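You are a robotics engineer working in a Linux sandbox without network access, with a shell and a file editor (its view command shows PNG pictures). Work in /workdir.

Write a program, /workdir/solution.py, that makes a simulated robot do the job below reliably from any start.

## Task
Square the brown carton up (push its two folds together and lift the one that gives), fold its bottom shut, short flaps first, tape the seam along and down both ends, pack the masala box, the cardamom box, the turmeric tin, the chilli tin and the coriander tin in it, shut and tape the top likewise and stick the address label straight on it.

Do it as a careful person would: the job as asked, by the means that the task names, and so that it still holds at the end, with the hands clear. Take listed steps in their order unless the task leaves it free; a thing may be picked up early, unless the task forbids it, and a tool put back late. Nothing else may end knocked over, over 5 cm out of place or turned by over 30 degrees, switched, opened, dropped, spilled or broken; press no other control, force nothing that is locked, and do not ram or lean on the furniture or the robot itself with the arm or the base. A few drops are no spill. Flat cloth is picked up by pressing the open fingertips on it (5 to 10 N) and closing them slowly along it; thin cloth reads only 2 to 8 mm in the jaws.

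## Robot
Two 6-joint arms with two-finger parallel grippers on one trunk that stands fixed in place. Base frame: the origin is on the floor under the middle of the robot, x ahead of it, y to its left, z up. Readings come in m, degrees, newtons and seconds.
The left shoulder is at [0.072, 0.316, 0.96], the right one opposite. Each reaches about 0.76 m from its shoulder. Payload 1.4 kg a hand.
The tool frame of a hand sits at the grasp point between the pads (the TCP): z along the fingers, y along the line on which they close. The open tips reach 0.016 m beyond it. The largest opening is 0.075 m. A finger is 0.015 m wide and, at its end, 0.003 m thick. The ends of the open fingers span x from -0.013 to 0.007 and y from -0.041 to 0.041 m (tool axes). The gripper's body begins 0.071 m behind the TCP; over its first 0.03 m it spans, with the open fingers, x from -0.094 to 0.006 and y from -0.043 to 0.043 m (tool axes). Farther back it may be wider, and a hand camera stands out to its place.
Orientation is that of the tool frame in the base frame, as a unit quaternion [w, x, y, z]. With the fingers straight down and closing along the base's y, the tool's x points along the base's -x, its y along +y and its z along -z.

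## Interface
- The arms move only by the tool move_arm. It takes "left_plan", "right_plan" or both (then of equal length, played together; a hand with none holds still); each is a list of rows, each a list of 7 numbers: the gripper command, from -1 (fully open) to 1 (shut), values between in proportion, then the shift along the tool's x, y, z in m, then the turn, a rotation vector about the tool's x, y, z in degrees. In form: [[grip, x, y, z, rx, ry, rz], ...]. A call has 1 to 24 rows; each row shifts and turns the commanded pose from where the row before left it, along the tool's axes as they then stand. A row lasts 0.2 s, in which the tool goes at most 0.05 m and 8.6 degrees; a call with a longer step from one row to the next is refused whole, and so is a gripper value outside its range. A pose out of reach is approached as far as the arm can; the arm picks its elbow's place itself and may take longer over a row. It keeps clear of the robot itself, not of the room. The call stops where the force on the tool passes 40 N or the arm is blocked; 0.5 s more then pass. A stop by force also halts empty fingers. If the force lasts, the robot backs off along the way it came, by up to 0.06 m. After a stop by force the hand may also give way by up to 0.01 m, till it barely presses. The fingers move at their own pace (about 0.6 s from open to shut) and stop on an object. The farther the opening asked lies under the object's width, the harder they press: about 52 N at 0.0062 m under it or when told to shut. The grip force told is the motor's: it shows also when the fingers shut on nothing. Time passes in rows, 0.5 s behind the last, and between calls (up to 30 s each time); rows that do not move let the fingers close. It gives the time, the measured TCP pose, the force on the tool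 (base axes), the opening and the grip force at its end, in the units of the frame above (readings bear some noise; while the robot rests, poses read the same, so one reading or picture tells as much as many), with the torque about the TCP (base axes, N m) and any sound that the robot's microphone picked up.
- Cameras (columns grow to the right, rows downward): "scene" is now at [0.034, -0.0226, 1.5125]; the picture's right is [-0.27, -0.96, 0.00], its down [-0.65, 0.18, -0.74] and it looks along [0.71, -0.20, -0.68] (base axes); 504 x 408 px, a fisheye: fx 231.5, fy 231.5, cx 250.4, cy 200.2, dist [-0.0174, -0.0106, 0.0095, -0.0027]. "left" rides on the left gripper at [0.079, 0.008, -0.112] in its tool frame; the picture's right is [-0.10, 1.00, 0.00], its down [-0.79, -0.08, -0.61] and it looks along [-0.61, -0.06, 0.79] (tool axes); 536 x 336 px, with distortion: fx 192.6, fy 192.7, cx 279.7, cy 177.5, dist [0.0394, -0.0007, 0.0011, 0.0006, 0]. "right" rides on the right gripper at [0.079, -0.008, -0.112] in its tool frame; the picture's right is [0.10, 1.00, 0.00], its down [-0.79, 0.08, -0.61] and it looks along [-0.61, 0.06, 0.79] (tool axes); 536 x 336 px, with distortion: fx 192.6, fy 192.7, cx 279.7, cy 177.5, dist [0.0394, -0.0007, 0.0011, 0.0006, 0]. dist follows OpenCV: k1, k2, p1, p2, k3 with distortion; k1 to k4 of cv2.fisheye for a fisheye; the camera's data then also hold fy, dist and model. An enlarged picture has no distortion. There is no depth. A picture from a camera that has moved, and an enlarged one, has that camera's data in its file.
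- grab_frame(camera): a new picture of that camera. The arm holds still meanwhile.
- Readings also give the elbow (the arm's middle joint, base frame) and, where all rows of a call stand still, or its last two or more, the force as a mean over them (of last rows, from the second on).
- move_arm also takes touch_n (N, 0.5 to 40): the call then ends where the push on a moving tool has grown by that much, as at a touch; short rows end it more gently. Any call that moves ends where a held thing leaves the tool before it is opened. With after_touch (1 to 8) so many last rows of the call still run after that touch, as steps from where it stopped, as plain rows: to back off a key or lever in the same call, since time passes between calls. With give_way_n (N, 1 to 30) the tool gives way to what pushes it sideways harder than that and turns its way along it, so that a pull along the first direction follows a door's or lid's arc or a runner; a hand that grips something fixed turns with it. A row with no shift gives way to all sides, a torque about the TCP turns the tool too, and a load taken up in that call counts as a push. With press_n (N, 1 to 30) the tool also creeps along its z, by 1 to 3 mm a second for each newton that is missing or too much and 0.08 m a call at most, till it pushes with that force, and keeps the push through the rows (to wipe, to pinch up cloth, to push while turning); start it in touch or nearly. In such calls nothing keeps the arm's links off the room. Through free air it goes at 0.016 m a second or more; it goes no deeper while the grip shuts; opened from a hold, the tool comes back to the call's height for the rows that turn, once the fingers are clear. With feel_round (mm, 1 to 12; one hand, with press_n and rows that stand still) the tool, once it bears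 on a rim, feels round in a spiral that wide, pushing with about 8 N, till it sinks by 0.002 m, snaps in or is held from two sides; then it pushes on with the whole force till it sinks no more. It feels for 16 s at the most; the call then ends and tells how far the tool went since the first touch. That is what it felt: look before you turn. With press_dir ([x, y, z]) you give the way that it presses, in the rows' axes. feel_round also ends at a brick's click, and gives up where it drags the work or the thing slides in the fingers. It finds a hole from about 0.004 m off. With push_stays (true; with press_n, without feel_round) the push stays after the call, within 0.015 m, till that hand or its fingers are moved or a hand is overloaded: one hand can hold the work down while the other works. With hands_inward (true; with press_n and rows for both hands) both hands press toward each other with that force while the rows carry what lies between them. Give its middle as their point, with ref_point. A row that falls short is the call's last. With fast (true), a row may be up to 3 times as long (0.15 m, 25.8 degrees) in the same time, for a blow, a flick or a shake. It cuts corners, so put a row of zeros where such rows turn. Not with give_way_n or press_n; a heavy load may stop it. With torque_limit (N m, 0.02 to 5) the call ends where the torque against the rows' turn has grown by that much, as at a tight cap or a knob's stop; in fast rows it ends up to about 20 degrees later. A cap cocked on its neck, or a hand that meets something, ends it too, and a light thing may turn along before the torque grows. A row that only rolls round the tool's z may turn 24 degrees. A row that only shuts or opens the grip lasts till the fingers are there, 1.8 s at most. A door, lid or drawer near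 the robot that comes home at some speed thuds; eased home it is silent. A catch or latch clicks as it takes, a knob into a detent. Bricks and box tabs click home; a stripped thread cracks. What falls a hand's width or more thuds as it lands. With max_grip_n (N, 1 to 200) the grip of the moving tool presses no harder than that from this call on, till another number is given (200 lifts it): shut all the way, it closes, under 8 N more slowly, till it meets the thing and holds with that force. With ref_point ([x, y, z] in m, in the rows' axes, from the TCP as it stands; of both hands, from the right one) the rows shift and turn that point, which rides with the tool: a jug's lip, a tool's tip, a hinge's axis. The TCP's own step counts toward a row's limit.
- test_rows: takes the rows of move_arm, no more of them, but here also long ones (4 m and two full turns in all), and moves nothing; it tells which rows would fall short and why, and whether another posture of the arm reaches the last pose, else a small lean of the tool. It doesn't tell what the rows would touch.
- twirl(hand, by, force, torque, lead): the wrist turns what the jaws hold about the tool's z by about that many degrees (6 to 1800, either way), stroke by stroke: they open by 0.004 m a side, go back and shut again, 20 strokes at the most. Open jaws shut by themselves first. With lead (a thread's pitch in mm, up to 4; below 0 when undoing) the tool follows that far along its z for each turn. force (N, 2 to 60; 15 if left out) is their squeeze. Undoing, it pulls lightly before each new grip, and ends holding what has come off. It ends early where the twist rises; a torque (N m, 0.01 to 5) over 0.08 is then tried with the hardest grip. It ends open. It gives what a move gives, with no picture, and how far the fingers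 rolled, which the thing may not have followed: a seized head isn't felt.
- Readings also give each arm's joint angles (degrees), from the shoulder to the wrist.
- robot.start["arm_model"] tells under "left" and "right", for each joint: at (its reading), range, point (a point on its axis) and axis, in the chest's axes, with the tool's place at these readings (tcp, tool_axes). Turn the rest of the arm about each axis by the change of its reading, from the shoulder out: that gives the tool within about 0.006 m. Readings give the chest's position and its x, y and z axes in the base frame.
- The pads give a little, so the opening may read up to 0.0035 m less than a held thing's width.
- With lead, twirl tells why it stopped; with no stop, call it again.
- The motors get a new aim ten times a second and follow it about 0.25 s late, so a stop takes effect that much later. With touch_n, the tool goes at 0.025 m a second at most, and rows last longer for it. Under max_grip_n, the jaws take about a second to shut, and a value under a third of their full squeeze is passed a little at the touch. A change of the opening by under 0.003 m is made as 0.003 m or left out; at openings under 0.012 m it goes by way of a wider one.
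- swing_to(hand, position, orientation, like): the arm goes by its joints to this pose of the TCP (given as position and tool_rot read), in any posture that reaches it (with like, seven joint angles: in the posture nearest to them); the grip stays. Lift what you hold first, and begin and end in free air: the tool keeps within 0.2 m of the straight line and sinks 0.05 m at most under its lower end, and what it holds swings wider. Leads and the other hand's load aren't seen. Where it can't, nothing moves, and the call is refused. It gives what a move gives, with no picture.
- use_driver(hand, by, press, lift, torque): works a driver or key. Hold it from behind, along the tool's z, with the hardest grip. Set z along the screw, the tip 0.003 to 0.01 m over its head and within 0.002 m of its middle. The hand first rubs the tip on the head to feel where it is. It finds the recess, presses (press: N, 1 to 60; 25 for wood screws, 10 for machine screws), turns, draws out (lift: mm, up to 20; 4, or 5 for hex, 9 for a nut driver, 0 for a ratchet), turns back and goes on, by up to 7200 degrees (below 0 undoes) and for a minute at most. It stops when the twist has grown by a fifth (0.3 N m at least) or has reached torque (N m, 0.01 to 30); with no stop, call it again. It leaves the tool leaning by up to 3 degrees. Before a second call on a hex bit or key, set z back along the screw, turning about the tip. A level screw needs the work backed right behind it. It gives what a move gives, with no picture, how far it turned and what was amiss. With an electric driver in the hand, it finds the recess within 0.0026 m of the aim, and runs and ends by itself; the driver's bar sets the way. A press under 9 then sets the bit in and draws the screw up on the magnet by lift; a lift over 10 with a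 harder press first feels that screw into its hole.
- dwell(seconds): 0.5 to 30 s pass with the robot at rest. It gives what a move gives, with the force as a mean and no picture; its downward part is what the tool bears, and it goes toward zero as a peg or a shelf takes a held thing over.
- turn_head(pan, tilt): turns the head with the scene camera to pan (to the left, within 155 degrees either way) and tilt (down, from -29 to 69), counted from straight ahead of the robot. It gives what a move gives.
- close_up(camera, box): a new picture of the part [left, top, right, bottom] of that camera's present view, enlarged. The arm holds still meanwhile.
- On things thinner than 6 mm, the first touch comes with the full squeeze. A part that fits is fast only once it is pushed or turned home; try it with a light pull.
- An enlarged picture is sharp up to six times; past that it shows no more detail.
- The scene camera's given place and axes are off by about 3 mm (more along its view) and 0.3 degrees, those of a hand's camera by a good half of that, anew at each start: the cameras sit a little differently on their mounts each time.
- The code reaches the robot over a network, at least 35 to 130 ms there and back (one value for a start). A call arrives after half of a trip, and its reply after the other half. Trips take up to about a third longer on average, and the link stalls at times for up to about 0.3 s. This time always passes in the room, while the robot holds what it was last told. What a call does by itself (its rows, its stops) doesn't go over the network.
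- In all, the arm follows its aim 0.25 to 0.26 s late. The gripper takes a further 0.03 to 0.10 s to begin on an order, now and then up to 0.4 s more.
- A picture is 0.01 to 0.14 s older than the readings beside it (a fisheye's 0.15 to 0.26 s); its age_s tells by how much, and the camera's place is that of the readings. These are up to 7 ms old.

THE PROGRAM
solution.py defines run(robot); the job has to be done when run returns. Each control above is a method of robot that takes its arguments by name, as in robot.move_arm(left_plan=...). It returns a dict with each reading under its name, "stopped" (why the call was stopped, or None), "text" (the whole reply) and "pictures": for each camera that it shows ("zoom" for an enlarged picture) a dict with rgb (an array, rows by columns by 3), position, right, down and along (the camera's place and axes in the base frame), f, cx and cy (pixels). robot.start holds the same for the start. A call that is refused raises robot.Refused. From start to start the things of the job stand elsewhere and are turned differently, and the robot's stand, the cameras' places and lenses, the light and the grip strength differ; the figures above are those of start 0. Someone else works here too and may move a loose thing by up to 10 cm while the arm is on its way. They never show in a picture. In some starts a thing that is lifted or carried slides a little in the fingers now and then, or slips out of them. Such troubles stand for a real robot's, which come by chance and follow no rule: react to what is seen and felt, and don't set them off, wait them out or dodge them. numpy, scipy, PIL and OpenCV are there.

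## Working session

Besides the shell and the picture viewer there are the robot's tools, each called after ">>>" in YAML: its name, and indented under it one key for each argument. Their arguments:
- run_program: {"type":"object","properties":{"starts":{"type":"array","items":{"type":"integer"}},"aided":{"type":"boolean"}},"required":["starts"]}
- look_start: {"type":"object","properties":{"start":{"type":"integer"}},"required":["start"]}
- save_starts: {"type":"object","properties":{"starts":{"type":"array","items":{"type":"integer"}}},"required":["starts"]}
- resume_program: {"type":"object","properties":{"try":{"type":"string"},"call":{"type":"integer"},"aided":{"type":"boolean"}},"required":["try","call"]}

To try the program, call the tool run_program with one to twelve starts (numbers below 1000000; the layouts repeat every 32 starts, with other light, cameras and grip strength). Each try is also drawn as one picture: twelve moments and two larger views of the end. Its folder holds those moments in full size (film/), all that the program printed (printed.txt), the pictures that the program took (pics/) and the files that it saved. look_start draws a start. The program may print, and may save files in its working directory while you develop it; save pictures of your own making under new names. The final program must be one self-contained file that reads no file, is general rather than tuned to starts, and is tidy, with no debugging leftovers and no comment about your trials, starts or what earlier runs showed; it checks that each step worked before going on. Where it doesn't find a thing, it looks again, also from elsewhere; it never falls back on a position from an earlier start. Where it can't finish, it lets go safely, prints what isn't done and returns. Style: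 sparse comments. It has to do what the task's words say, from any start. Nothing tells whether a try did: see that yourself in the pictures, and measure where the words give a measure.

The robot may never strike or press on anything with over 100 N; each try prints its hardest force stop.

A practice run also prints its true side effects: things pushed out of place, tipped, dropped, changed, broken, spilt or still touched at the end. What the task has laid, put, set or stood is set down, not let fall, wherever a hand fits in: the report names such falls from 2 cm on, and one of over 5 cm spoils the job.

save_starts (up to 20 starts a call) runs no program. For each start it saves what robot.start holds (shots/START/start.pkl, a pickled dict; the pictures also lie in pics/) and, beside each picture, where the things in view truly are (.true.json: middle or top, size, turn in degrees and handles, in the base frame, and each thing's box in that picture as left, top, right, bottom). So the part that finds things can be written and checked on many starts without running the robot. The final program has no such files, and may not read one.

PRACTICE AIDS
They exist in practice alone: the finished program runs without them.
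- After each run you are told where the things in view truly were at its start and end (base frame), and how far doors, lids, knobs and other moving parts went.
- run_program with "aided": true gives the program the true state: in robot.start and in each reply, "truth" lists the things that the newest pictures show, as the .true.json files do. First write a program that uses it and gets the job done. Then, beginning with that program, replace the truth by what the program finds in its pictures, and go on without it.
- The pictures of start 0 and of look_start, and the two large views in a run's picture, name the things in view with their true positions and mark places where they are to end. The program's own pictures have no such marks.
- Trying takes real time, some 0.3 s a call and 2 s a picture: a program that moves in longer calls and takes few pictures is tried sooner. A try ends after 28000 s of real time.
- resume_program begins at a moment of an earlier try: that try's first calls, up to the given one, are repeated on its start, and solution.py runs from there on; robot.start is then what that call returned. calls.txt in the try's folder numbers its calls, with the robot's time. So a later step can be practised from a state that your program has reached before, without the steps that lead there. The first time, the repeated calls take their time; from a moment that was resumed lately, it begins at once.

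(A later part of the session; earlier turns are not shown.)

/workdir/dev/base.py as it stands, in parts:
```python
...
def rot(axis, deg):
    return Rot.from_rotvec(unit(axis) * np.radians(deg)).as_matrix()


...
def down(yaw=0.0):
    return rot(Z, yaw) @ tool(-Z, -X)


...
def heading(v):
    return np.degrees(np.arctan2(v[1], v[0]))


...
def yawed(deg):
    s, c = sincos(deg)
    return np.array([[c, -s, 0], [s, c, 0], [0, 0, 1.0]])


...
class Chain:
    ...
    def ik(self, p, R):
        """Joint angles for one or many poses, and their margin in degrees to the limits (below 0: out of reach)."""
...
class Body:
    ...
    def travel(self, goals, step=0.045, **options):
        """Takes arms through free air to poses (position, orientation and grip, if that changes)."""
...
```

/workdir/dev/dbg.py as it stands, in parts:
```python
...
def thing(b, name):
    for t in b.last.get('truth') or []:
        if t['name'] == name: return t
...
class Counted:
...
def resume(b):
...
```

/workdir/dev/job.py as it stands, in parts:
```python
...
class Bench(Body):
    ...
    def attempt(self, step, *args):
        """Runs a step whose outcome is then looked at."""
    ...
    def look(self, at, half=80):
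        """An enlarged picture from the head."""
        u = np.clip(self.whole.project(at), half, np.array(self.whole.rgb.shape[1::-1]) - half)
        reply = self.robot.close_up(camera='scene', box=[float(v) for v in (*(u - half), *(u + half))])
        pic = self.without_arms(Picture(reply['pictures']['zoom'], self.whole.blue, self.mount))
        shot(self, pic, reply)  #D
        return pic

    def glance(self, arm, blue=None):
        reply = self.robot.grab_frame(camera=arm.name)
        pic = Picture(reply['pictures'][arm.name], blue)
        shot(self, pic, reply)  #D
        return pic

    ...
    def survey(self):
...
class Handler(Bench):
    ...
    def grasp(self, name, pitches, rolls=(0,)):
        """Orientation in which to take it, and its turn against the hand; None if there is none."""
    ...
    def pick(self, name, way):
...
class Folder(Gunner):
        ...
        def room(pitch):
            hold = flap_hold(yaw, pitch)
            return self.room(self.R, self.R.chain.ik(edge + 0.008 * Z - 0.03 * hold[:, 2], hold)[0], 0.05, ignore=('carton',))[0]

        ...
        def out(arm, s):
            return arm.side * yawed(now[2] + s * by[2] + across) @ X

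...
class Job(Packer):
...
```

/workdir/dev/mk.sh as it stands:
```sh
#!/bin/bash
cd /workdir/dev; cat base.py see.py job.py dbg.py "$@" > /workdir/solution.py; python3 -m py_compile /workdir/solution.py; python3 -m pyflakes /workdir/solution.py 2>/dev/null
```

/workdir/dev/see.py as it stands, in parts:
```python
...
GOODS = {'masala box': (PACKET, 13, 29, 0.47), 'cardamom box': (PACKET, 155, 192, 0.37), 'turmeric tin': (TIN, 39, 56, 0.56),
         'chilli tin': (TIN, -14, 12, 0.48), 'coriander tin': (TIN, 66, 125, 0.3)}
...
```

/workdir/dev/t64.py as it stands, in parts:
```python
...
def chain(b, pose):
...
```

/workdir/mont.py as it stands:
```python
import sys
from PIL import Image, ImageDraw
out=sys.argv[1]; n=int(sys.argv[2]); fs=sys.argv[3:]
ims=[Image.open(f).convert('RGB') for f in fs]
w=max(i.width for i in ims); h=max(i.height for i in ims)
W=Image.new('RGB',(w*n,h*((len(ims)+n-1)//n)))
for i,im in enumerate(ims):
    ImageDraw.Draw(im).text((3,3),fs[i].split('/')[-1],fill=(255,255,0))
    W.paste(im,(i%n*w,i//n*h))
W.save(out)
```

>>> resume_program:
  try: "122_start113"
  call: 382
  aided: true

```text
start 113: the program ran to its end; ended at 1173 s after 16 calls; force stops 0; side effects: none; picture: runs/126_start113/film.png
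truly, at the start (base frame, m): brown carton middle [0.465, 0.025, 0.742], turned -90.0 degrees; masala box middle [0.57, 0.201, 0.758], turned -77.0 degrees; brown carton inside top [0.42, 0.025, 0.818], turned -90.0 degrees; cardamom box middle [0.698, 0.267, 0.758], turned -117.0 degrees; turmeric tin middle [0.371, 0.303, 0.76], turned 104.0 degrees; chilli tin middle [0.678, 0.163, 0.76], turned -179.0 degrees; coriander tin middle [0.449, 0.427, 0.76], turned 6.0 degrees; address label middle [0.455, -0.48, 0.815], turned -90.0 degrees; brown carton back bottom flap middle [0.376, -0.125, 0.751], turned to 0.0 degrees (shut 90.0, open 0.0); brown carton front bottom flap middle [0.376, 0.025, 0.742], turned to 0.0 degrees (shut 90.0, open 0.0); brown carton left bottom flap middle [0.38, 0.06, 0.748], turned to 0.0 degrees (shut 90.0, open 0.0); brown carton back wall middle [0.465, -0.125, 0.751], turned to 178.0 degrees (shut 90.0, open 0.0); brown carton left wall middle [0.465, 0.06, 0.748], turned to 2.0 degrees (shut 90.0, open 0.0); brown carton back top flap middle [0.554, -0.125, 0.751], turned to 0.0 degrees (shut 90.0, open 0.0); brown carton front top flap middle [0.554, 0.025, 0.742], turned to 0.0 degrees (shut 90.0, open 0.0); brown carton left top flap middle [0.55, 0.06, 0.748], turned to 0.0 degrees (shut 90.0, open 0.0)
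truly, at the end (base frame, m): brown carton middle [0.377, -0.083, 0.866], turned -23.0 degrees; masala box middle [0.461, 0.533, 0.758], turned -152.0 degrees; brown carton inside top [0.407, -0.012, 0.911], turned -23.0 degrees; cardamom box middle [0.698, 0.267, 0.758], turned -117.0 degrees; turmeric tin middle [0.356, 0.373, 0.76], turned 117.0 degrees; chilli tin middle [0.36, 0.474, 0.76], turned -135.0 degrees; coriander tin middle [0.449, 0.427, 0.76], turned 6.0 degrees; address label middle [0.455, -0.48, 0.815], turned -90.0 degrees
truly, parts that move: brown carton back bottom flap turns from 90 (shut) to 0 (open) degrees: 0 at the start, 0 to 90.2 on the way, 90.2 at the end; brown carton front bottom flap turns from 90 (shut) to 0 (open) degrees: 0 at the start, 0 to 90.4 on the way, 90.4 at the end; brown carton left bottom flap turns from 90 (shut) to 0 (open) degrees: 0 at the start, 0 to 93.8 on the way, 92.9 at the end; brown carton back wall turns from 90 (shut) to 0 (open) degrees: 178 at the start, 92.5 to 178 on the way, 92.5 at the end; brown carton left wall turns from 90 (shut) to 0 (open) degrees: 2 at the start, 2 to 87.5 on the way, 87.5 at the end; brown carton back top flap turns from 90 (shut) to 0 (open) degrees: 0 at the start, 0 to 0 on the way, 0 at the end; brown carton front top flap turns from 90 (shut) to 0 (open) degrees: 0 at the start, 0 to 1.4 on the way, 1.4 at the end; brown carton left top flap turns from 90 (shut) to 0 (open) degrees: 0 at the start, 0 to 0.1 on the way, 0.1 at the end
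```

```bash
cd /workdir; ./lg1 126 113; python3 mont.py /tmp/m.png 3 runs/126_start113/p00*.png
```

```text
resumed after tape_seam 0.0008
 clamp l t1157 486,101,869 e 19,4,2 F 3,6,2 gap 66.1
 clamp r t1157 388,-46,875 e -3,-15,-21 F -5,-5,1 gap 0.0
 T: bc 393,-35,870/-41/91
slack 0.0031030434898184356
 tips ['-8,84,1', '3,-68,10']
 T: bc 394,-32,923/-43/93
 tips ['4,70,10', '-3,-51,33']
 T: bc 377,-83,866/-23/90
UPSET roll_over the carton has slipped from between the hands
seen box 411,-14 157,0,90,90,90,90 err 4,-2 0.4 90
upside down
```

View /tmp/m.png

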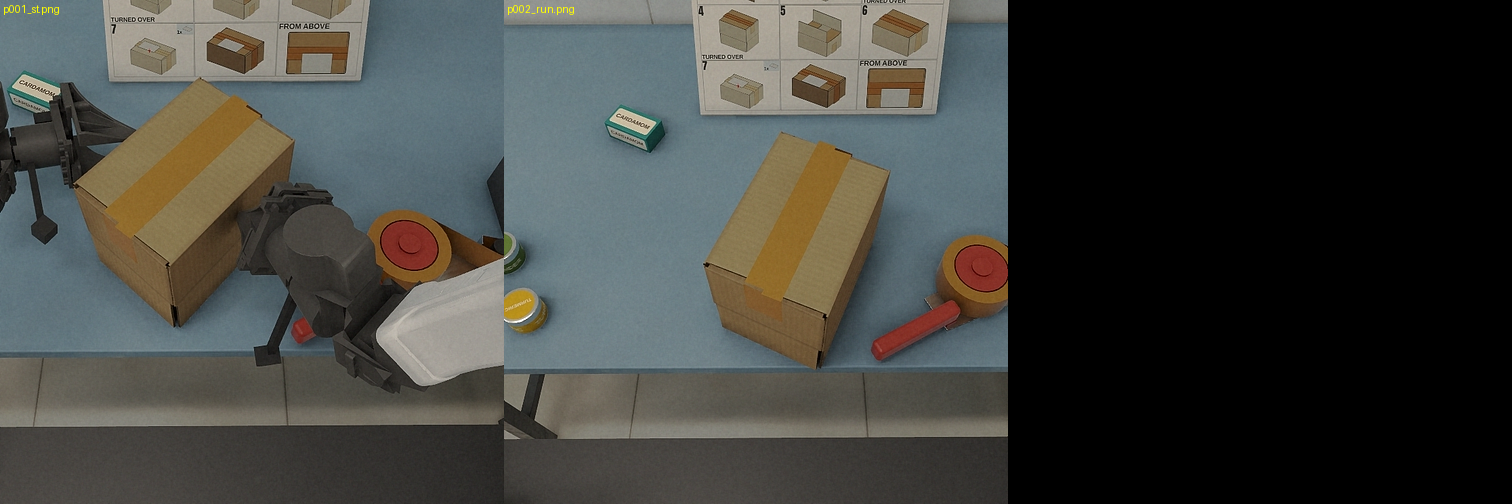

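```bash
cd /workdir/dev; ./upto turn_over
```

```text
(no output)
```

>>> resume_program:
  try: "122_start113"
  call: 382
  aided: true

```text
start 113: the program ran to its end; ended at 1550 s after 172 calls; force stops 0; side effects: none; picture: runs/127_start113/film.png
truly, at the start (base frame, m): brown carton middle [0.465, 0.025, 0.742], turned -90.0 degrees; masala box middle [0.57, 0.201, 0.758], turned -77.0 degrees; brown carton inside top [0.42, 0.025, 0.818], turned -90.0 degrees; cardamom box middle [0.698, 0.267, 0.758], turned -117.0 degrees; turmeric tin middle [0.371, 0.303, 0.76], turned 104.0 degrees; chilli tin middle [0.678, 0.163, 0.76], turned -179.0 degrees; coriander tin middle [0.449, 0.427, 0.76], turned 6.0 degrees; address label middle [0.455, -0.48, 0.815], turned -90.0 degrees; brown carton back bottom flap middle [0.376, -0.125, 0.751], turned to 0.0 degrees (shut 90.0, open 0.0); brown carton front bottom flap middle [0.376, 0.025, 0.742], turned to 0.0 degrees (shut 90.0, open 0.0); brown carton left bottom flap middle [0.38, 0.06, 0.748], turned to 0.0 degrees (shut 90.0, open 0.0); brown carton back wall middle [0.465, -0.125, 0.751], turned to 178.0 degrees (shut 90.0, open 0.0); brown carton left wall middle [0.465, 0.06, 0.748], turned to 2.0 degrees (shut 90.0, open 0.0); brown carton back top flap middle [0.554, -0.125, 0.751], turned to 0.0 degrees (shut 90.0, open 0.0); brown carton front top flap middle [0.554, 0.025, 0.742], turned to 0.0 degrees (shut 90.0, open 0.0); brown carton left top flap middle [0.55, 0.06, 0.748], turned to 0.0 degrees (shut 90.0, open 0.0)
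truly, at the end (base frame, m): brown carton middle [0.412, -0.048, 0.866], turned -15.0 degrees; masala box middle [0.461, 0.533, 0.758], turned -152.0 degrees; brown carton inside top [0.431, 0.027, 0.911], turned -15.0 degrees; cardamom box middle [0.698, 0.267, 0.758], turned -117.0 degrees; turmeric tin middle [0.356, 0.373, 0.76], turned 117.0 degrees; chilli tin middle [0.36, 0.474, 0.76], turned -135.0 degrees; coriander tin middle [0.449, 0.427, 0.76], turned 6.0 degrees; address label middle [0.455, -0.48, 0.815], turned -90.0 degrees
truly, parts that move: brown carton back bottom flap turns from 90 (shut) to 0 (open) degrees: 0 at the start, 0 to 90.2 on the way, 89.9 at the end; brown carton front bottom flap turns from 90 (shut) to 0 (open) degrees: 0 at the start, 0 to 90.4 on the way, 90.2 at the end; brown carton left bottom flap turns from 90 (shut) to 0 (open) degrees: 0 at the start, 0 to 93.8 on the way, 92.6 at the end; brown carton back wall turns from 90 (shut) to 0 (open) degrees: 178 at the start, 92.3 to 178 on the way, 92.3 at the end; brown carton left wall turns from 90 (shut) to 0 (open) degrees: 2 at the start, 2 to 87.7 on the way, 87.7 at the end; brown carton back top flap turns from 90 (shut) to 0 (open) degrees: 0 at the start, 0 to 1.6 on the way, 1.3 at the end; brown carton front top flap turns from 90 (shut) to 0 (open) degrees: 0 at the start, -11.5 to 14.7 on the way, 13.4 at the end; brown carton left top flap turns from 90 (shut) to 0 (open) degrees: 0 at the start, -1.4 to 0.2 on the way, -1.4 at the end
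FAILED turn_over the carton could not be turned over
```

```bash
cd /workdir; ./lg1 127 113 . 90
```

```text
resumed after tape_seam 0.0008
 clamp l t1158 483,101,862 e 16,4,-5 F 5,6,0 gap 66.1
 clamp r t1158 390,-49,875 e -1,-18,-21 F -5,-6,2 gap 0.0
 T: bc 399,-42,869/-39/91
slack 0.004172010370675078
 tips ['-5,82,-5', '1,-71,7']
 T: bc 398,-40,919/-42/93
 tips ['-4,83,-4', '-6,-74,5']
 T: bc 396,-46,937/-37/95
 tips ['6,76,-10', '-19,-59,26']
 T: bc 410,-54,957/-6/122
 [t=1163.8] heard: thud
 tips ['6,72,-1', '-12,-61,18']
 T: bc 353,-78,866/-14/90
 tips ['4,71,7', '-10,-64,12']
 T: bc 353,-78,866/-14/90
lying [ 0.4116 0.0166 -12. ]
 rolled l t1170 480,141,859 e 2,-1,0 F -6,-1,1 gap 66.1
 rolled r t1170 436,-101,928 e 10,22,65 F 0,0,28 gap 0.0
 T: bbf=90 bc 380,-108,880/-17/85 fbf=90 ftf=15 lbf=93
seen box 428,14 162,0,90,90,90,90 err 3,0 0.0 90
POSTURE upside down
 clamp l t1195 454,104,866 e 19,6,-1 F 3,7,1 gap 66.1
 clamp r t1195 394,-65,874 e 4,-17,-19 F -1,-7,1 gap 0.0
 T: bc 399,-53,868/-25/90
slack 0.0067402056417733
 tips ['-10,84,0', '-3,-72,6']
 T: bc 400,-51,918/-29/92
 tips ['-8,84,0', '-9,-74,4']
 T: bc 398,-53,937/-26/95
 tips ['-8,84,-5', '-7,-74,5']
 T: bc 393,-52,949/-26/98
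 tips ['3,69,11', '-13,-58,19']
 T: bc 397,-80,907/-7/108
UPSET roll_over the carton has slipped from between the hands
seen box 415,-13 181,0,90,90,90,90 err 9,-9 8.3 108
POSTURE upside down
 pinch l t1224 417,76,904 e 7,28,-11 F -4,18,4 gap 0.0
 pinch r t1224 415,-102,902 e -1,-21,-13 F -4,-16,3 gap 0.0
 T: bc 400,-84,902/-10/106
 steered l t1226 478,95,903 e 24,24,-1 F -2,14,6 gap 0.0
 steered r t1226 410,-65,902 e -20,-22,-16 F -7,-15,2 gap 0.0
 T: bc 400,-46,894/-32/103
seen box 445,15 154,0,90,90,90,90 err 6,0 3.0 90
seen box 442,13 151,0,90,90,90,90 err 3,-2 -0.2 90
 clamp l t1252 484,96,868 e 19,3,1 F 4,4,-2 gap 66.1
 clamp r t1252 391,-55,873 e -2,-18,-22 F -4,-4,0 gap 0.0
 T: bc 397,-45,870/-40/91
slack 0.0043001103207435665
 tips ['-8,82,2', '0,-71,7']
 T: bc 398,-44,917/-41/92
 tips ['3,69,9', '-5,-55,29']
 T: bc 386,-83,866/-22/90
UPSET roll_over the carton has slipped from between the hands
seen box 418,-12 158,0,90,90,90,90 err 3,0 0.1 90
POSTURE upside down
 pinch l t1279 437,75,897 e 10,25,-11 F 6,12,3 gap 0.0
 pinch r t1279 391,-86,906 e -12,-14,-13 F -8,-15,5 gap 0.0
 T: bc 391,-72,866/-22/90
 steered l t1281 475,102,897 e 21,26,-9 F 0,9,-2 gap 0.0
 steered r t1281 413,-55,906 e -15,-13,-14 F -10,-13,2 gap 0.0
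 T: bc 412,-39,866/-29/90
seen box 445,15 154,0,90,90,90,90 err -2,-7 1.0 90
seen box 450,22 153,0,90,90,90,90 err 3,0 0.5 90
 clamp l t1309 489,108,868 e 19,6,1 F 6,5,-4 gap 65.5
 clamp r t1309 402,-48,877 e -1,-16,-18 F -4,-5,-2 gap 0.0
 T: bc 415,-42,867/-33/90
slack 0.00572533670923972
 tips ['-9,85,0', '2,-69,8']
 T: bc 414,-40,915/-39/93
 tips ['4,71,8', '-2,-54,29']
 T: bc 398,-85,866/-19/90
UPSET roll_over the carton has slipped from between the hands
seen box 426,-14 161,0,90,90,90,90 err 3,-1 0.4 90
POSTURE upside down
 pinch l t1336 442,74,897 e 9,25,-11 F 6,12,4 gap 0.0
 pinch r t1336 404,-90,908 e -9,-14,-10 F -8,-16,4 gap 0.0
 T: bc 402,-75,866/-19/90
 steered l t1338 473,100,896 e 19,25,-10 F 0,11,0 gap 0.0
 steered r t1338 412,-57,907 e -17,-14,-13 F -9,-14,4 gap 0.0
 T: bc 409,-41,866/-28/90
seen box 445,15 154,0,90,90,90,90 err 0,-8 0.0 90
seen box 448,22 155,0,90,90,90,90 err 3,0 0.7 90
 clamp l t1365 480,108,863 e 15,5,-4 F 7,6,-3 gap 65.8
 clamp r t1365 403,-53,872 e 0,-20,-23 F -4,-6,1 gap 0.0
 T: bc 411,-43,868/-31/90
slack 0.005914193609632412
 tips ['-5,82,-4', '0,-72,4']
 T: bc 411,-41,919/-36/92
 tips ['-5,84,-2', '-6,-74,3']
```

```bash
cd /workdir/dev; cat > e8.py <<'EOF'
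def run(robot):
    b = Job(robot); resume(b)
    play = b.play; n = [0]
    def spy(*a, **k):
        r = play(*a, **k); n[0] += 1
        if n[0] <= 4: b.glance(b.L, b.whole.blue); b.glance(b.R, b.whole.blue)
        return r
    b.play = spy
    b.attempt(b.roll_over)
EOF
./mk.sh e8.py
```

```text
(no output)
```

>>> resume_program:
  try: "122_start113"
  call: 382
  aided: true

```text
start 113: the program ran to its end; ended at 1179 s after 24 calls; force stops 0; side effects: none; picture: runs/128_start113/film.png
truly, at the start (base frame, m): brown carton middle [0.465, 0.025, 0.742], turned -90.0 degrees; masala box middle [0.57, 0.201, 0.758], turned -77.0 degrees; brown carton inside top [0.42, 0.025, 0.818], turned -90.0 degrees; cardamom box middle [0.698, 0.267, 0.758], turned -117.0 degrees; turmeric tin middle [0.371, 0.303, 0.76], turned 104.0 degrees; chilli tin middle [0.678, 0.163, 0.76], turned -179.0 degrees; coriander tin middle [0.449, 0.427, 0.76], turned 6.0 degrees; address label middle [0.455, -0.48, 0.815], turned -90.0 degrees; brown carton back bottom flap middle [0.376, -0.125, 0.751], turned to 0.0 degrees (shut 90.0, open 0.0); brown carton front bottom flap middle [0.376, 0.025, 0.742], turned to 0.0 degrees (shut 90.0, open 0.0); brown carton left bottom flap middle [0.38, 0.06, 0.748], turned to 0.0 degrees (shut 90.0, open 0.0); brown carton back wall middle [0.465, -0.125, 0.751], turned to 178.0 degrees (shut 90.0, open 0.0); brown carton left wall middle [0.465, 0.06, 0.748], turned to 2.0 degrees (shut 90.0, open 0.0); brown carton back top flap middle [0.554, -0.125, 0.751], turned to 0.0 degrees (shut 90.0, open 0.0); brown carton front top flap middle [0.554, 0.025, 0.742], turned to 0.0 degrees (shut 90.0,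 open 0.0); brown carton left top flap middle [0.55, 0.06, 0.748], turned to 0.0 degrees (shut 90.0, open 0.0)
truly, at the end (base frame, m): masala box middle [0.461, 0.533, 0.758], turned -152.0 degrees; brown carton inside top [0.442, 0.026, 0.911], turned -5.0 degrees; cardamom box middle [0.698, 0.267, 0.758], turned -117.0 degrees; turmeric tin middle [0.356, 0.373, 0.76], turned 117.0 degrees; chilli tin middle [0.36, 0.474, 0.76], turned -135.0 degrees; coriander tin middle [0.449, 0.427, 0.76], turned 6.0 degrees; address label middle [0.455, -0.48, 0.815], turned -90.0 degrees
truly, parts that move: brown carton back bottom flap turns from 90 (shut) to 0 (open) degrees: 0 at the start, 0 to 90.2 on the way, 90.1 at the end; brown carton front bottom flap turns from 90 (shut) to 0 (open) degrees: 0 at the start, 0 to 90.4 on the way, 90.4 at the end; brown carton left bottom flap turns from 90 (shut) to 0 (open) degrees: 0 at the start, 0 to 93.8 on the way, 92.9 at the end; brown carton back wall turns from 90 (shut) to 0 (open) degrees: 178 at the start, 92.5 to 178 on the way, 92.5 at the end; brown carton left wall turns from 90 (shut) to 0 (open) degrees: 2 at the start, 2 to 87.5 on the way, 87.5 at the end; brown carton back top flap turns from 90 (shut) to 0 (open) degrees: 0 at the start, -7.4 to 1.3 on the way, -0.3 at the end; brown carton front top flap turns from 90 (shut) to 0 (open) degrees: 0 at the start, 0 to 12.5 on the way, 12.5 at the end; brown carton left top flap turns from 90 (shut) to 0 (open) degrees: 0 at the start, 0 to 0.2 on the way, 0.2 at the end
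```

```bash
cd /workdir; ./lg1 128 113 . 16;  python3 mont.py /tmp/m.png 4 runs/128_start113/p00[1357]*.png runs/128_start113/p00[2468]*.png
```

```text
resumed after tape_seam 0.0008
 clamp l t1157 484,102,867 e 18,5,-1 F 5,6,-3 gap 66.1
 clamp r t1157 390,-48,876 e -1,-17,-20 F -4,-5,1 gap 0.0
 T: bc 394,-36,869/-39/91
slack 0.004347588496245003
 tips ['-7,84,0', '1,-69,9']
 T: bc 394,-34,919/-42/92
 tips ['-7,85,1', '-7,-72,6']
 T: bc 391,-40,939/-36/95
 tips ['2,78,-5', '-20,-58,28']
 T: bc 395,-58,942/-8/118
 tips ['5,79,-7', '-19,-64,16']
 T: bc 394,-60,923/1/109
 tips ['1,73,9', '-12,-62,14']
 T: bc 403,-79,866/4/90
lying [ 0.4116 0.0166 -12. ]
```

View /tmp/m.png

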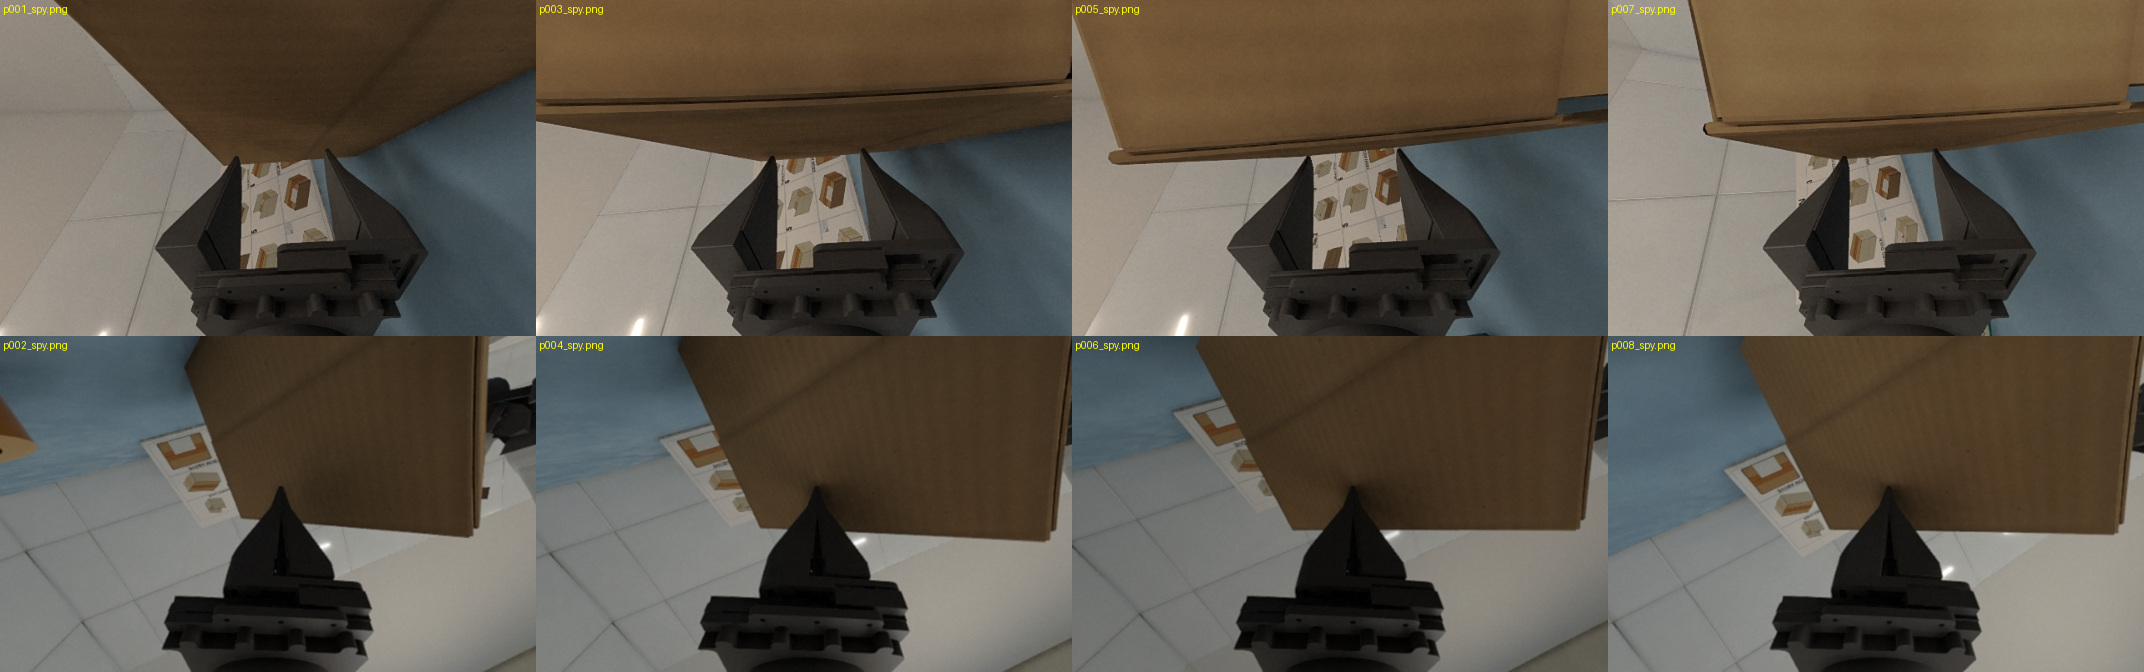

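```bash
cd /workdir; ls dev | tr '\n' ' '; echo; ls *.py *.md 2>/dev/null | tr '\n' ' '; grep -l -i 'backlash\|dq\b\|joint offset' *.py dev/*.py | head
```

```text
base.py cardmove.py cards.pkl dbg.py e1.py e2.py e3.py e4.py e5.py e6.py e7.py e8.py ed.py fake.py job.py lay.py main.py mk.sh mkfinal.sh off.py offjob.py offsee.py old see.py t24.py t25.py t26.py t27.py t28.py t29.py t30.py t31.py t32.py t33.py t34.py t35.py t36.py t37.py t38.py t39.py t40.py t41.py t42.py t43.py t44.py t45.py t46.py t47.py t48.py t49.py t50.py t51.py t52.py t53.py t54.py t55.py t56.py t57.py t58.py t59.py t60.py t61.py t62.py t63.py t64.py t65.py t66.py t67.py t70.py t71.py t72.py t73.py tapes.py upto 
mont.py solution.py 
```

```bash
cd /workdir/dev; cat > e9.py <<'EOF'
def run(robot):
    b = Job(robot); b.robot = Counted(robot); b.survey()
    L = b.L
    name = min((n for n in GOODS if b.grasp(n, range(0, 60, 8))), key=lambda n: ('box' not in n, b.goods[n][0]))
    b.pick(name, b.grasp(name, range(0, 60, 8)))
    b.look(L.p, 60)
    rng = np.random.default_rng(1); out = []
    while len(out) < 45:
        p = rng.uniform((0.25, -0.05, 0.88), (0.6, 0.45, 1.05))
        Q = yawed(heading(p - L.chain.base)) @ rot(Y, -rng.uniform(-15, 95)) @ rot(X, rng.uniform(-60, 60)) @ yawed(rng.uniform(-105, 105)) @ down()
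        q, m = L.chain.ik(p, Q)
        if m < 10 or b.room(L, q, 0.05, ignore=('trunk',))[0] < 0.05: continue
        try: b.travel({L: (p, Q)}, rest=1)
        except Upset: break
        t = thing(b, name)
        out.append((L.q, L.p, L.R, p, Q, t))
    pickle.dump((robot.start['arm_model'], robot.start['chest position'], out), open('cal.pkl', 'wb'))
EOF
./mk.sh e9.py
```

```text
(no output)
```

>>> run_program:
  starts: [113,111,114,110,106]
  aided: true

```text
start 113: the program ran to its end; ended at 213 s after 66 calls; force stops 0; side effects: masala box is still touched; picture: runs/129_start113/film.png
truly, at the start (base frame, m): brown carton middle [0.465, 0.025, 0.742], turned -90.0 degrees; masala box middle [0.57, 0.201, 0.758], turned -77.0 degrees; brown carton inside top [0.42, 0.025, 0.818], turned -90.0 degrees; cardamom box middle [0.698, 0.267, 0.758], turned -117.0 degrees; turmeric tin middle [0.371, 0.303, 0.76], turned 104.0 degrees; chilli tin middle [0.678, 0.163, 0.76], turned -179.0 degrees; coriander tin middle [0.449, 0.427, 0.76], turned 6.0 degrees; address label middle [0.455, -0.48, 0.815], turned -90.0 degrees; brown carton back bottom flap middle [0.376, -0.125, 0.751], turned to 0.0 degrees (shut 90.0, open 0.0); brown carton front bottom flap middle [0.376, 0.025, 0.742], turned to 0.0 degrees (shut 90.0, open 0.0); brown carton left bottom flap middle [0.38, 0.06, 0.748], turned to 0.0 degrees (shut 90.0, open 0.0); brown carton back wall middle [0.465, -0.125, 0.751], turned to 178.0 degrees (shut 90.0, open 0.0); brown carton left wall middle [0.465, 0.06, 0.748], turned to 2.0 degrees (shut 90.0, open 0.0); brown carton back top flap middle [0.554, -0.125, 0.751], turned to 0.0 degrees (shut 90.0, open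 0.0); brown carton front top flap middle [0.554, 0.025, 0.742], turned to 0.0 degrees (shut 90.0, open 0.0); brown carton left top flap middle [0.55, 0.06, 0.748], turned to 0.0 degrees (shut 90.0, open 0.0)
truly, at the end (base frame, m): brown carton middle [0.465, 0.025, 0.742], turned -90.0 degrees; masala box middle [0.448, 0.414, 0.876], turned 175.0 degrees; brown carton inside top [0.42, 0.025, 0.818], turned -90.0 degrees; cardamom box middle [0.698, 0.267, 0.758], turned -117.0 degrees; turmeric tin middle [0.371, 0.303, 0.76], turned 104.0 degrees; chilli tin middle [0.678, 0.163, 0.76], turned -179.0 degrees; coriander tin middle [0.449, 0.427, 0.76], turned 6.0 degrees; address label middle [0.455, -0.48, 0.815], turned -90.0 degrees; brown carton left wall middle [0.465, 0.06, 0.748], turned to 2.0 degrees (shut 90.0, open 0.0); brown carton left bottom flap middle [0.38, 0.06, 0.748], turned to 0.0 degrees (shut 90.0, open 0.0); brown carton left top flap middle [0.55, 0.06, 0.748], turned to 0.0 degrees (shut 90.0, open 0.0); brown carton front bottom flap middle [0.376, 0.025, 0.742], turned to 0.0 degrees (shut 90.0, open 0.0); brown carton front top flap middle [0.554, 0.025, 0.742], turned to 0.0 degrees (shut 90.0, open 0.0)
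truly, parts that move: brown carton back bottom flap turns from 90 (shut) to 0 (open) degrees: 0 at the start, 0 to 0 on the way, 0 at the end; brown carton front bottom flap turns from 90 (shut) to 0 (open) degrees: 0 at the start, 0 to 0 on the way, 0 at the end; brown carton left bottom flap turns from 90 (shut) to 0 (open) degrees: 0 at the start, 0 to 0 on the way, 0 at the end; brown carton back wall turns from 90 (shut) to 0 (open) degrees: 178 at the start, 178 to 178 on the way, 178 at the end; brown carton left wall turns from 90 (shut) to 0 (open) degrees: 2 at the start, 2 to 2 on the way, 2 at the end; brown carton back top flap turns from 90 (shut) to 0 (open) degrees: 0 at the start, 0 to 0 on the way, 0 at the end; brown carton front top flap turns from 90 (shut) to 0 (open) degrees: 0 at the start, 0 to 0 on the way, 0 at the end; brown carton left top flap turns from 90 (shut) to 0 (open) degrees: 0 at the start, 0 to 0 on the way, 0 at the end

start 111: the program ran to its end; ended at 217 s after 67 calls; force stops 0; side effects: cardamom box is still touched; picture: runs/129_start111/film.png
truly, at the start (base frame, m): brown carton middle [0.431, 0.067, 0.742], turned -58.0 degrees; masala box middle [0.636, 0.187, 0.758], turned -135.0 degrees; brown carton inside top [0.394, 0.043, 0.818], turned -58.0 degrees; cardamom box middle [0.438, 0.385, 0.758], turned -70.0 degrees; turmeric tin middle [0.299, 0.347, 0.76], turned -52.0 degrees; chilli tin middle [0.423, 0.284, 0.76], turned -41.0 degrees; coriander tin middle [0.345, 0.448, 0.76], turned 140.0 degrees; address label middle [0.458, -0.487, 0.815], turned -112.0 degrees; brown carton left bottom flap middle [0.341, 0.051, 0.748], turned to 0.0 degrees (shut 90.0, open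 0.0); brown carton front bottom flap middle [0.356, 0.02, 0.742], turned to 0.0 degrees (shut 90.0, open 0.0); brown carton back bottom flap middle [0.436, -0.107, 0.751], turned to 0.0 degrees (shut 90.0, open 0.0); brown carton left wall middle [0.413, 0.096, 0.748], turned to 2.0 degrees (shut 90.0, open 0.0); brown carton back wall middle [0.511, -0.06, 0.751], turned to 178.0 degrees (shut 90.0, open 0.0); brown carton left top flap middle [0.485, 0.142, 0.748], turned to 0.0 degrees (shut 90.0, open 0.0); brown carton front top flap middle [0.507, 0.114, 0.742], turned to 0.0 degrees (shut 90.0, open 0.0); brown carton back top flap middle [0.586, -0.013, 0.751], turned to 0.0 degrees (shut 90.0, open 0.0)
truly, at the end (base frame, m): brown carton middle [0.431, 0.067, 0.742], turned -58.0 degrees; masala box middle [0.636, 0.187, 0.758], turned -135.0 degrees; brown carton inside top [0.394, 0.043, 0.818], turned -58.0 degrees; cardamom box middle [0.446, 0.417, 0.873], turned -3.0 degrees; turmeric tin middle [0.299, 0.347, 0.76], turned -52.0 degrees; chilli tin middle [0.423, 0.284, 0.76], turned -41.0 degrees; coriander tin middle [0.345, 0.448, 0.76], turned 140.0 degrees; address label middle [0.458, -0.487, 0.815], turned -112.0 degrees; brown carton left top flap middle [0.485, 0.142, 0.748], turned to 0.0 degrees (shut 90.0, open 0.0); brown carton front top flap middle [0.507, 0.114, 0.742], turned to 0.0 degrees (shut 90.0, open 0.0); brown carton left wall middle [0.413, 0.096, 0.748], turned to 2.0 degrees (shut 90.0, open 0.0); brown carton left bottom flap middle [0.341, 0.051, 0.748], turned to 0.0 degrees (shut 90.0, open 0.0); brown carton front bottom flap middle [0.356, 0.02, 0.742], turned to 0.0 degrees (shut 90.0, open 0.0)
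truly, parts that move: brown carton left bottom flap turns from 90 (shut) to 0 (open) degrees: 0 at the start, 0 to 0 on the way, 0 at the end; brown carton front bottom flap turns from 90 (shut) to 0 (open) degrees: 0 at the start, 0 to 0 on the way, 0 at the end; brown carton back bottom flap turns from 90 (shut) to 0 (open) degrees: 0 at the start, 0 to 0 on the way, 0 at the end; brown carton left wall turns from 90 (shut) to 0 (open) degrees: 2 at the start, 2 to 2 on the way, 2 at the end; brown carton back wall turns from 90 (shut) to 0 (open) degrees: 178 at the start, 178 to 178 on the way, 178 at the end; brown carton left top flap turns from 90 (shut) to 0 (open) degrees: 0 at the start, 0 to 0 on the way, 0 at the end; brown carton front top flap turns from 90 (shut) to 0 (open) degrees: 0 at the start, 0 to 0 on the way, 0 at the end; brown carton back top flap turns from 90 (shut) to 0 (open) degrees: 0 at the start, 0 to 0 on the way, 0 at the end

start 114: the program ran to its end; ended at 214 s after 65 calls; force stops 0; side effects: masala box is still touched; picture: runs/129_start114/film.png
truly, at the start (base frame, m): brown carton middle [0.432, 0.093, 0.742], turned -83.0 degrees; masala box middle [0.344, 0.291, 0.758], turned -139.0 degrees; brown carton inside top [0.388, 0.088, 0.818], turned -83.0 degrees; cardamom box middle [0.543, 0.33, 0.758], turned -26.0 degrees; turmeric tin middle [0.456, 0.517, 0.76], turned 68.0 degrees; chilli tin middle [0.601, 0.501, 0.76], turned -167.0 degrees; coriander tin middle [0.63, 0.204, 0.76], turned -175.0 degrees; address label middle [0.521, -0.416, 0.815], turned -78.0 degrees; brown carton back bottom flap middle [0.363, -0.067, 0.751], turned to 0.0 degrees (shut 90.0, open 0.0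); brown carton front bottom flap middle [0.344, 0.082, 0.742], turned to 0.0 degrees (shut 90.0, open 0.0); brown carton left bottom flap middle [0.344, 0.117, 0.748], turned to 0.0 degrees (shut 90.0, open 0.0); brown carton back wall middle [0.451, -0.056, 0.751], turned to 178.0 degrees (shut 90.0, open 0.0); brown carton left wall middle [0.428, 0.128, 0.748], turned to 2.0 degrees (shut 90.0, open 0.0); brown carton back top flap middle [0.539, -0.045, 0.751], turned to 0.0 degrees (shut 90.0, open 0.0); brown carton front top flap middle [0.521, 0.104, 0.742], turned to 0.0 degrees (shut 90.0, open 0.0); brown carton left top flap middle [0.512, 0.138, 0.748], turned to 0.0 degrees (shut 90.0, open 0.0)
truly, at the end (base frame, m): brown carton middle [0.432, 0.093, 0.742], turned -83.0 degrees; masala box middle [0.442, 0.419, 0.87], turned 177.0 degrees; brown carton inside top [0.388, 0.088, 0.818], turned -83.0 degrees; cardamom box middle [0.543, 0.33, 0.758], turned -26.0 degrees; turmeric tin middle [0.456, 0.517, 0.76], turned 68.0 degrees; coriander tin middle [0.63, 0.204, 0.76], turned -175.0 degrees; address label middle [0.521, -0.416, 0.815], turned -78.0 degrees; brown carton left top flap middle [0.512, 0.138, 0.748], turned to 0.0 degrees (shut 90.0, open 0.0); brown carton left wall middle [0.428, 0.128, 0.748], turned to 2.0 degrees (shut 90.0, open 0.0); brown carton left bottom flap middle [0.344, 0.117, 0.748], turned to 0.0 degrees (shut 90.0, open 0.0); brown carton front top flap middle [0.521, 0.104, 0.742], turned to 0.0 degrees (shut 90.0, open 0.0); brown carton front bottom flap middle [0.344, 0.082, 0.742], turned to 0.0 degrees (shut 90.0, open 0.0)
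truly, parts that move: brown carton back bottom flap turns from 90 (shut) to 0 (open) degrees: 0 at the start, 0 to 0 on the way, 0 at the end; brown carton front bottom flap turns from 90 (shut) to 0 (open) degrees: 0 at the start, 0 to 0 on the way, 0 at the end; brown carton left bottom flap turns from 90 (shut) to 0 (open) degrees: 0 at the start, 0 to 0 on the way, 0 at the end; brown carton back wall turns from 90 (shut) to 0 (open) degrees: 178 at the start, 178 to 178 on the way, 178 at the end; brown carton left wall turns from 90 (shut) to 0 (open) degrees: 2 at the start, 2 to 2 on the way, 2 at the end; brown carton back top flap turns from 90 (shut) to 0 (open) degrees: 0 at the start, 0 to 0 on the way, 0 at the end; brown carton front top flap turns from 90 (shut) to 0 (open) degrees: 0 at the start, 0 to 0 on the way, 0 at the end; brown carton left top flap turns from 90 (shut) to 0 (open) degrees: 0 at the start, 0 to 0 on the way, 0 at the end

start 110: the program ran to its end; ended at 212 s after 66 calls; force stops 0; side effects: cardamom box is still touched; picture: runs/129_start110/film.png
truly, at the start (base frame, m): brown carton middle [0.515, 0.075, 0.742], turned -90.0 degrees; masala box middle [0.608, 0.466, 0.758], turned -94.0 degrees; brown carton inside top [0.47, 0.075, 0.818], turned -90.0 degrees; cardamom box middle [0.425, 0.246, 0.758], turned -176.0 degrees; turmeric tin middle [0.513, 0.424, 0.76], turned 39.0 degrees; chilli tin middle [0.425, 0.464, 0.76], turned 73.0 degrees; coriander tin middle [0.395, 0.382, 0.76], turned 3.0 degrees; address label middle [0.505, -0.43, 0.815], turned -90.0 degrees; brown carton back bottom flap middle [0.426, -0.075, 0.751], turned to 0.0 degrees (shut 90.0, open 0.0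); brown carton front bottom flap middle [0.426, 0.075, 0.742], turned to 0.0 degrees (shut 90.0, open 0.0); brown carton left bottom flap middle [0.43, 0.11, 0.748], turned to 0.0 degrees (shut 90.0, open 0.0); brown carton back wall middle [0.515, -0.075, 0.751], turned to 178.0 degrees (shut 90.0, open 0.0); brown carton left wall middle [0.515, 0.11, 0.748], turned to 2.0 degrees (shut 90.0, open 0.0); brown carton back top flap middle [0.604, -0.075, 0.751], turned to 0.0 degrees (shut 90.0, open 0.0); brown carton front top flap middle [0.604, 0.075, 0.742], turned to 0.0 degrees (shut 90.0, open 0.0); brown carton left top flap middle [0.6, 0.11, 0.748], turned to 0.0 degrees (shut 90.0, open 0.0)
truly, at the end (base frame, m): brown carton middle [0.515, 0.075, 0.742], turned -90.0 degrees; masala box middle [0.608, 0.466, 0.758], turned -94.0 degrees; brown carton inside top [0.47, 0.075, 0.818], turned -90.0 degrees; cardamom box middle [0.43, 0.42, 0.869], turned 178.0 degrees; turmeric tin middle [0.513, 0.424, 0.76], turned 39.0 degrees; chilli tin middle [0.425, 0.464, 0.76], turned 73.0 degrees; coriander tin middle [0.395, 0.382, 0.76], turned 3.0 degrees; address label middle [0.505, -0.43, 0.815], turned -90.0 degrees; brown carton left bottom flap middle [0.43, 0.11, 0.748], turned to 0.0 degrees (shut 90.0, open 0.0); brown carton left wall middle [0.515, 0.11, 0.748], turned to 2.0 degrees (shut 90.0, open 0.0); brown carton left top flap middle [0.6, 0.11, 0.748], turned to 0.0 degrees (shut 90.0, open 0.0); brown carton front bottom flap middle [0.426, 0.075, 0.742], turned to 0.0 degrees (shut 90.0, open 0.0); brown carton front top flap middle [0.604, 0.075, 0.742], turned to 0.0 degrees (shut 90.0, open 0.0)
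truly, parts that move: brown carton back bottom flap turns from 90 (shut) to 0 (open) degrees: 0 at the start, 0 to 0 on the way, 0 at the end; brown carton front bottom flap turns from 90 (shut) to 0 (open) degrees: 0 at the start, 0 to 0 on the way, 0 at the end; brown carton left bottom flap turns from 90 (shut) to 0 (open) degrees: 0 at the start, 0 to 0 on the way, 0 at the end; brown carton back wall turns from 90 (shut) to 0 (open) degrees: 178 at the start, 178 to 178 on the way, 178 at the end; brown carton left wall turns from 90 (shut) to 0 (open) degrees: 2 at the start, 2 to 2 on the way, 2 at the end; brown carton back top flap turns from 90 (shut) to 0 (open) degrees: 0 at the start, 0 to 0 on the way, 0 at the end; brown carton front top flap turns from 90 (shut) to 0 (open) degrees: 0 at the start, 0 to 0 on the way, 0 at the end; brown carton left top flap turns from 90 (shut) to 0 (open) degrees: 0 at the start, 0 to 0 on the way, 0 at the end

start 106: the program ran to its end; ended at 222 s after 68 calls; force stops 0; side effects: cardamom box is still touched; picture: runs/129_start106/film.png
truly, at the start (base frame, m): brown carton middle [0.299, 0.005, 0.742], turned -86.0 degrees; masala box middle [0.45, 0.351, 0.758], turned 169.0 degrees; brown carton inside top [0.254, 0.002, 0.818], turned -86.0 degrees; cardamom box middle [0.447, 0.221, 0.758], turned -93.0 degrees; turmeric tin middle [0.349, 0.209, 0.76], turned 146.0 degrees; chilli tin middle [0.287, 0.407, 0.76], turned -92.0 degrees; coriander tin middle [0.589, 0.303, 0.76], turned 146.0 degrees; address label middle [0.345, -0.5, 0.815], turned -75.0 degrees; brown carton left wall middle [0.297, 0.04, 0.748], turned to 2.0 degrees (shut 90.0, open 0.0); brown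 carton front bottom flap middle [0.21, -0.001, 0.742], turned to 0.0 degrees (shut 90.0, open 0.0); brown carton left bottom flap middle [0.212, 0.034, 0.748], turned to 0.0 degrees (shut 90.0, open 0.0); brown carton back wall middle [0.309, -0.144, 0.751], turned to 178.0 degrees (shut 90.0, open 0.0); brown carton back bottom flap middle [0.221, -0.15, 0.751], turned to 0.0 degrees (shut 90.0, open 0.0); brown carton left top flap middle [0.381, 0.046, 0.748], turned to 0.0 degrees (shut 90.0, open 0.0); brown carton front top flap middle [0.388, 0.011, 0.742], turned to 0.0 degrees (shut 90.0, open 0.0); brown carton back top flap middle [0.398, -0.138, 0.751], turned to 0.0 degrees (shut 90.0, open 0.0)
truly, at the end (base frame, m): brown carton middle [0.299, 0.005, 0.742], turned -86.0 degrees; masala box middle [0.45, 0.351, 0.758], turned 169.0 degrees; brown carton inside top [0.254, 0.002, 0.818], turned -86.0 degrees; cardamom box middle [0.498, 0.312, 0.989], turned 65.0 degrees; turmeric tin middle [0.349, 0.209, 0.76], turned 146.0 degrees; chilli tin middle [0.287, 0.407, 0.76], turned -92.0 degrees; coriander tin middle [0.589, 0.303, 0.76], turned 146.0 degrees; address label middle [0.345, -0.5, 0.815], turned -75.0 degrees; brown carton left top flap middle [0.381, 0.046, 0.748], turned to 0.0 degrees (shut 90.0, open 0.0); label feeder middle [0.37, -0.494, 0.777], turned -75.0 degrees; brown carton back bottom flap middle [0.221, -0.15, 0.751], turned to 0.0 degrees (shut 90.0, open 0.0); brown carton front top flap middle [0.388, 0.011, 0.742], turned to 0.0 degrees (shut 90.0, open 0.0); brown carton left wall middle [0.297, 0.04, 0.748], turned to 2.0 degrees (shut 90.0, open 0.0)
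truly, parts that move: brown carton left wall turns from 90 (shut) to 0 (open) degrees: 2 at the start, 2 to 2 on the way, 2 at the end; brown carton front bottom flap turns from 90 (shut) to 0 (open) degrees: 0 at the start, 0 to 0 on the way, 0 at the end; brown carton left bottom flap turns from 90 (shut) to 0 (open) degrees: 0 at the start, 0 to 0 on the way, 0 at the end; brown carton back wall turns from 90 (shut) to 0 (open) degrees: 178 at the start, 178 to 178 on the way, 178 at the end; brown carton back bottom flap turns from 90 (shut) to 0 (open) degrees: 0 at the start, 0 to 0 on the way, 0 at the end; brown carton left top flap turns from 90 (shut) to 0 (open) degrees: 0 at the start, 0 to 0 on the way, 0 at the end; brown carton front top flap turns from 90 (shut) to 0 (open) degrees: 0 at the start, 0 to 0 on the way, 0 at the end; brown carton back top flap turns from 90 (shut) to 0 (open) degrees: 0 at the start, 0 to 0 on the way, 0 at the end
```

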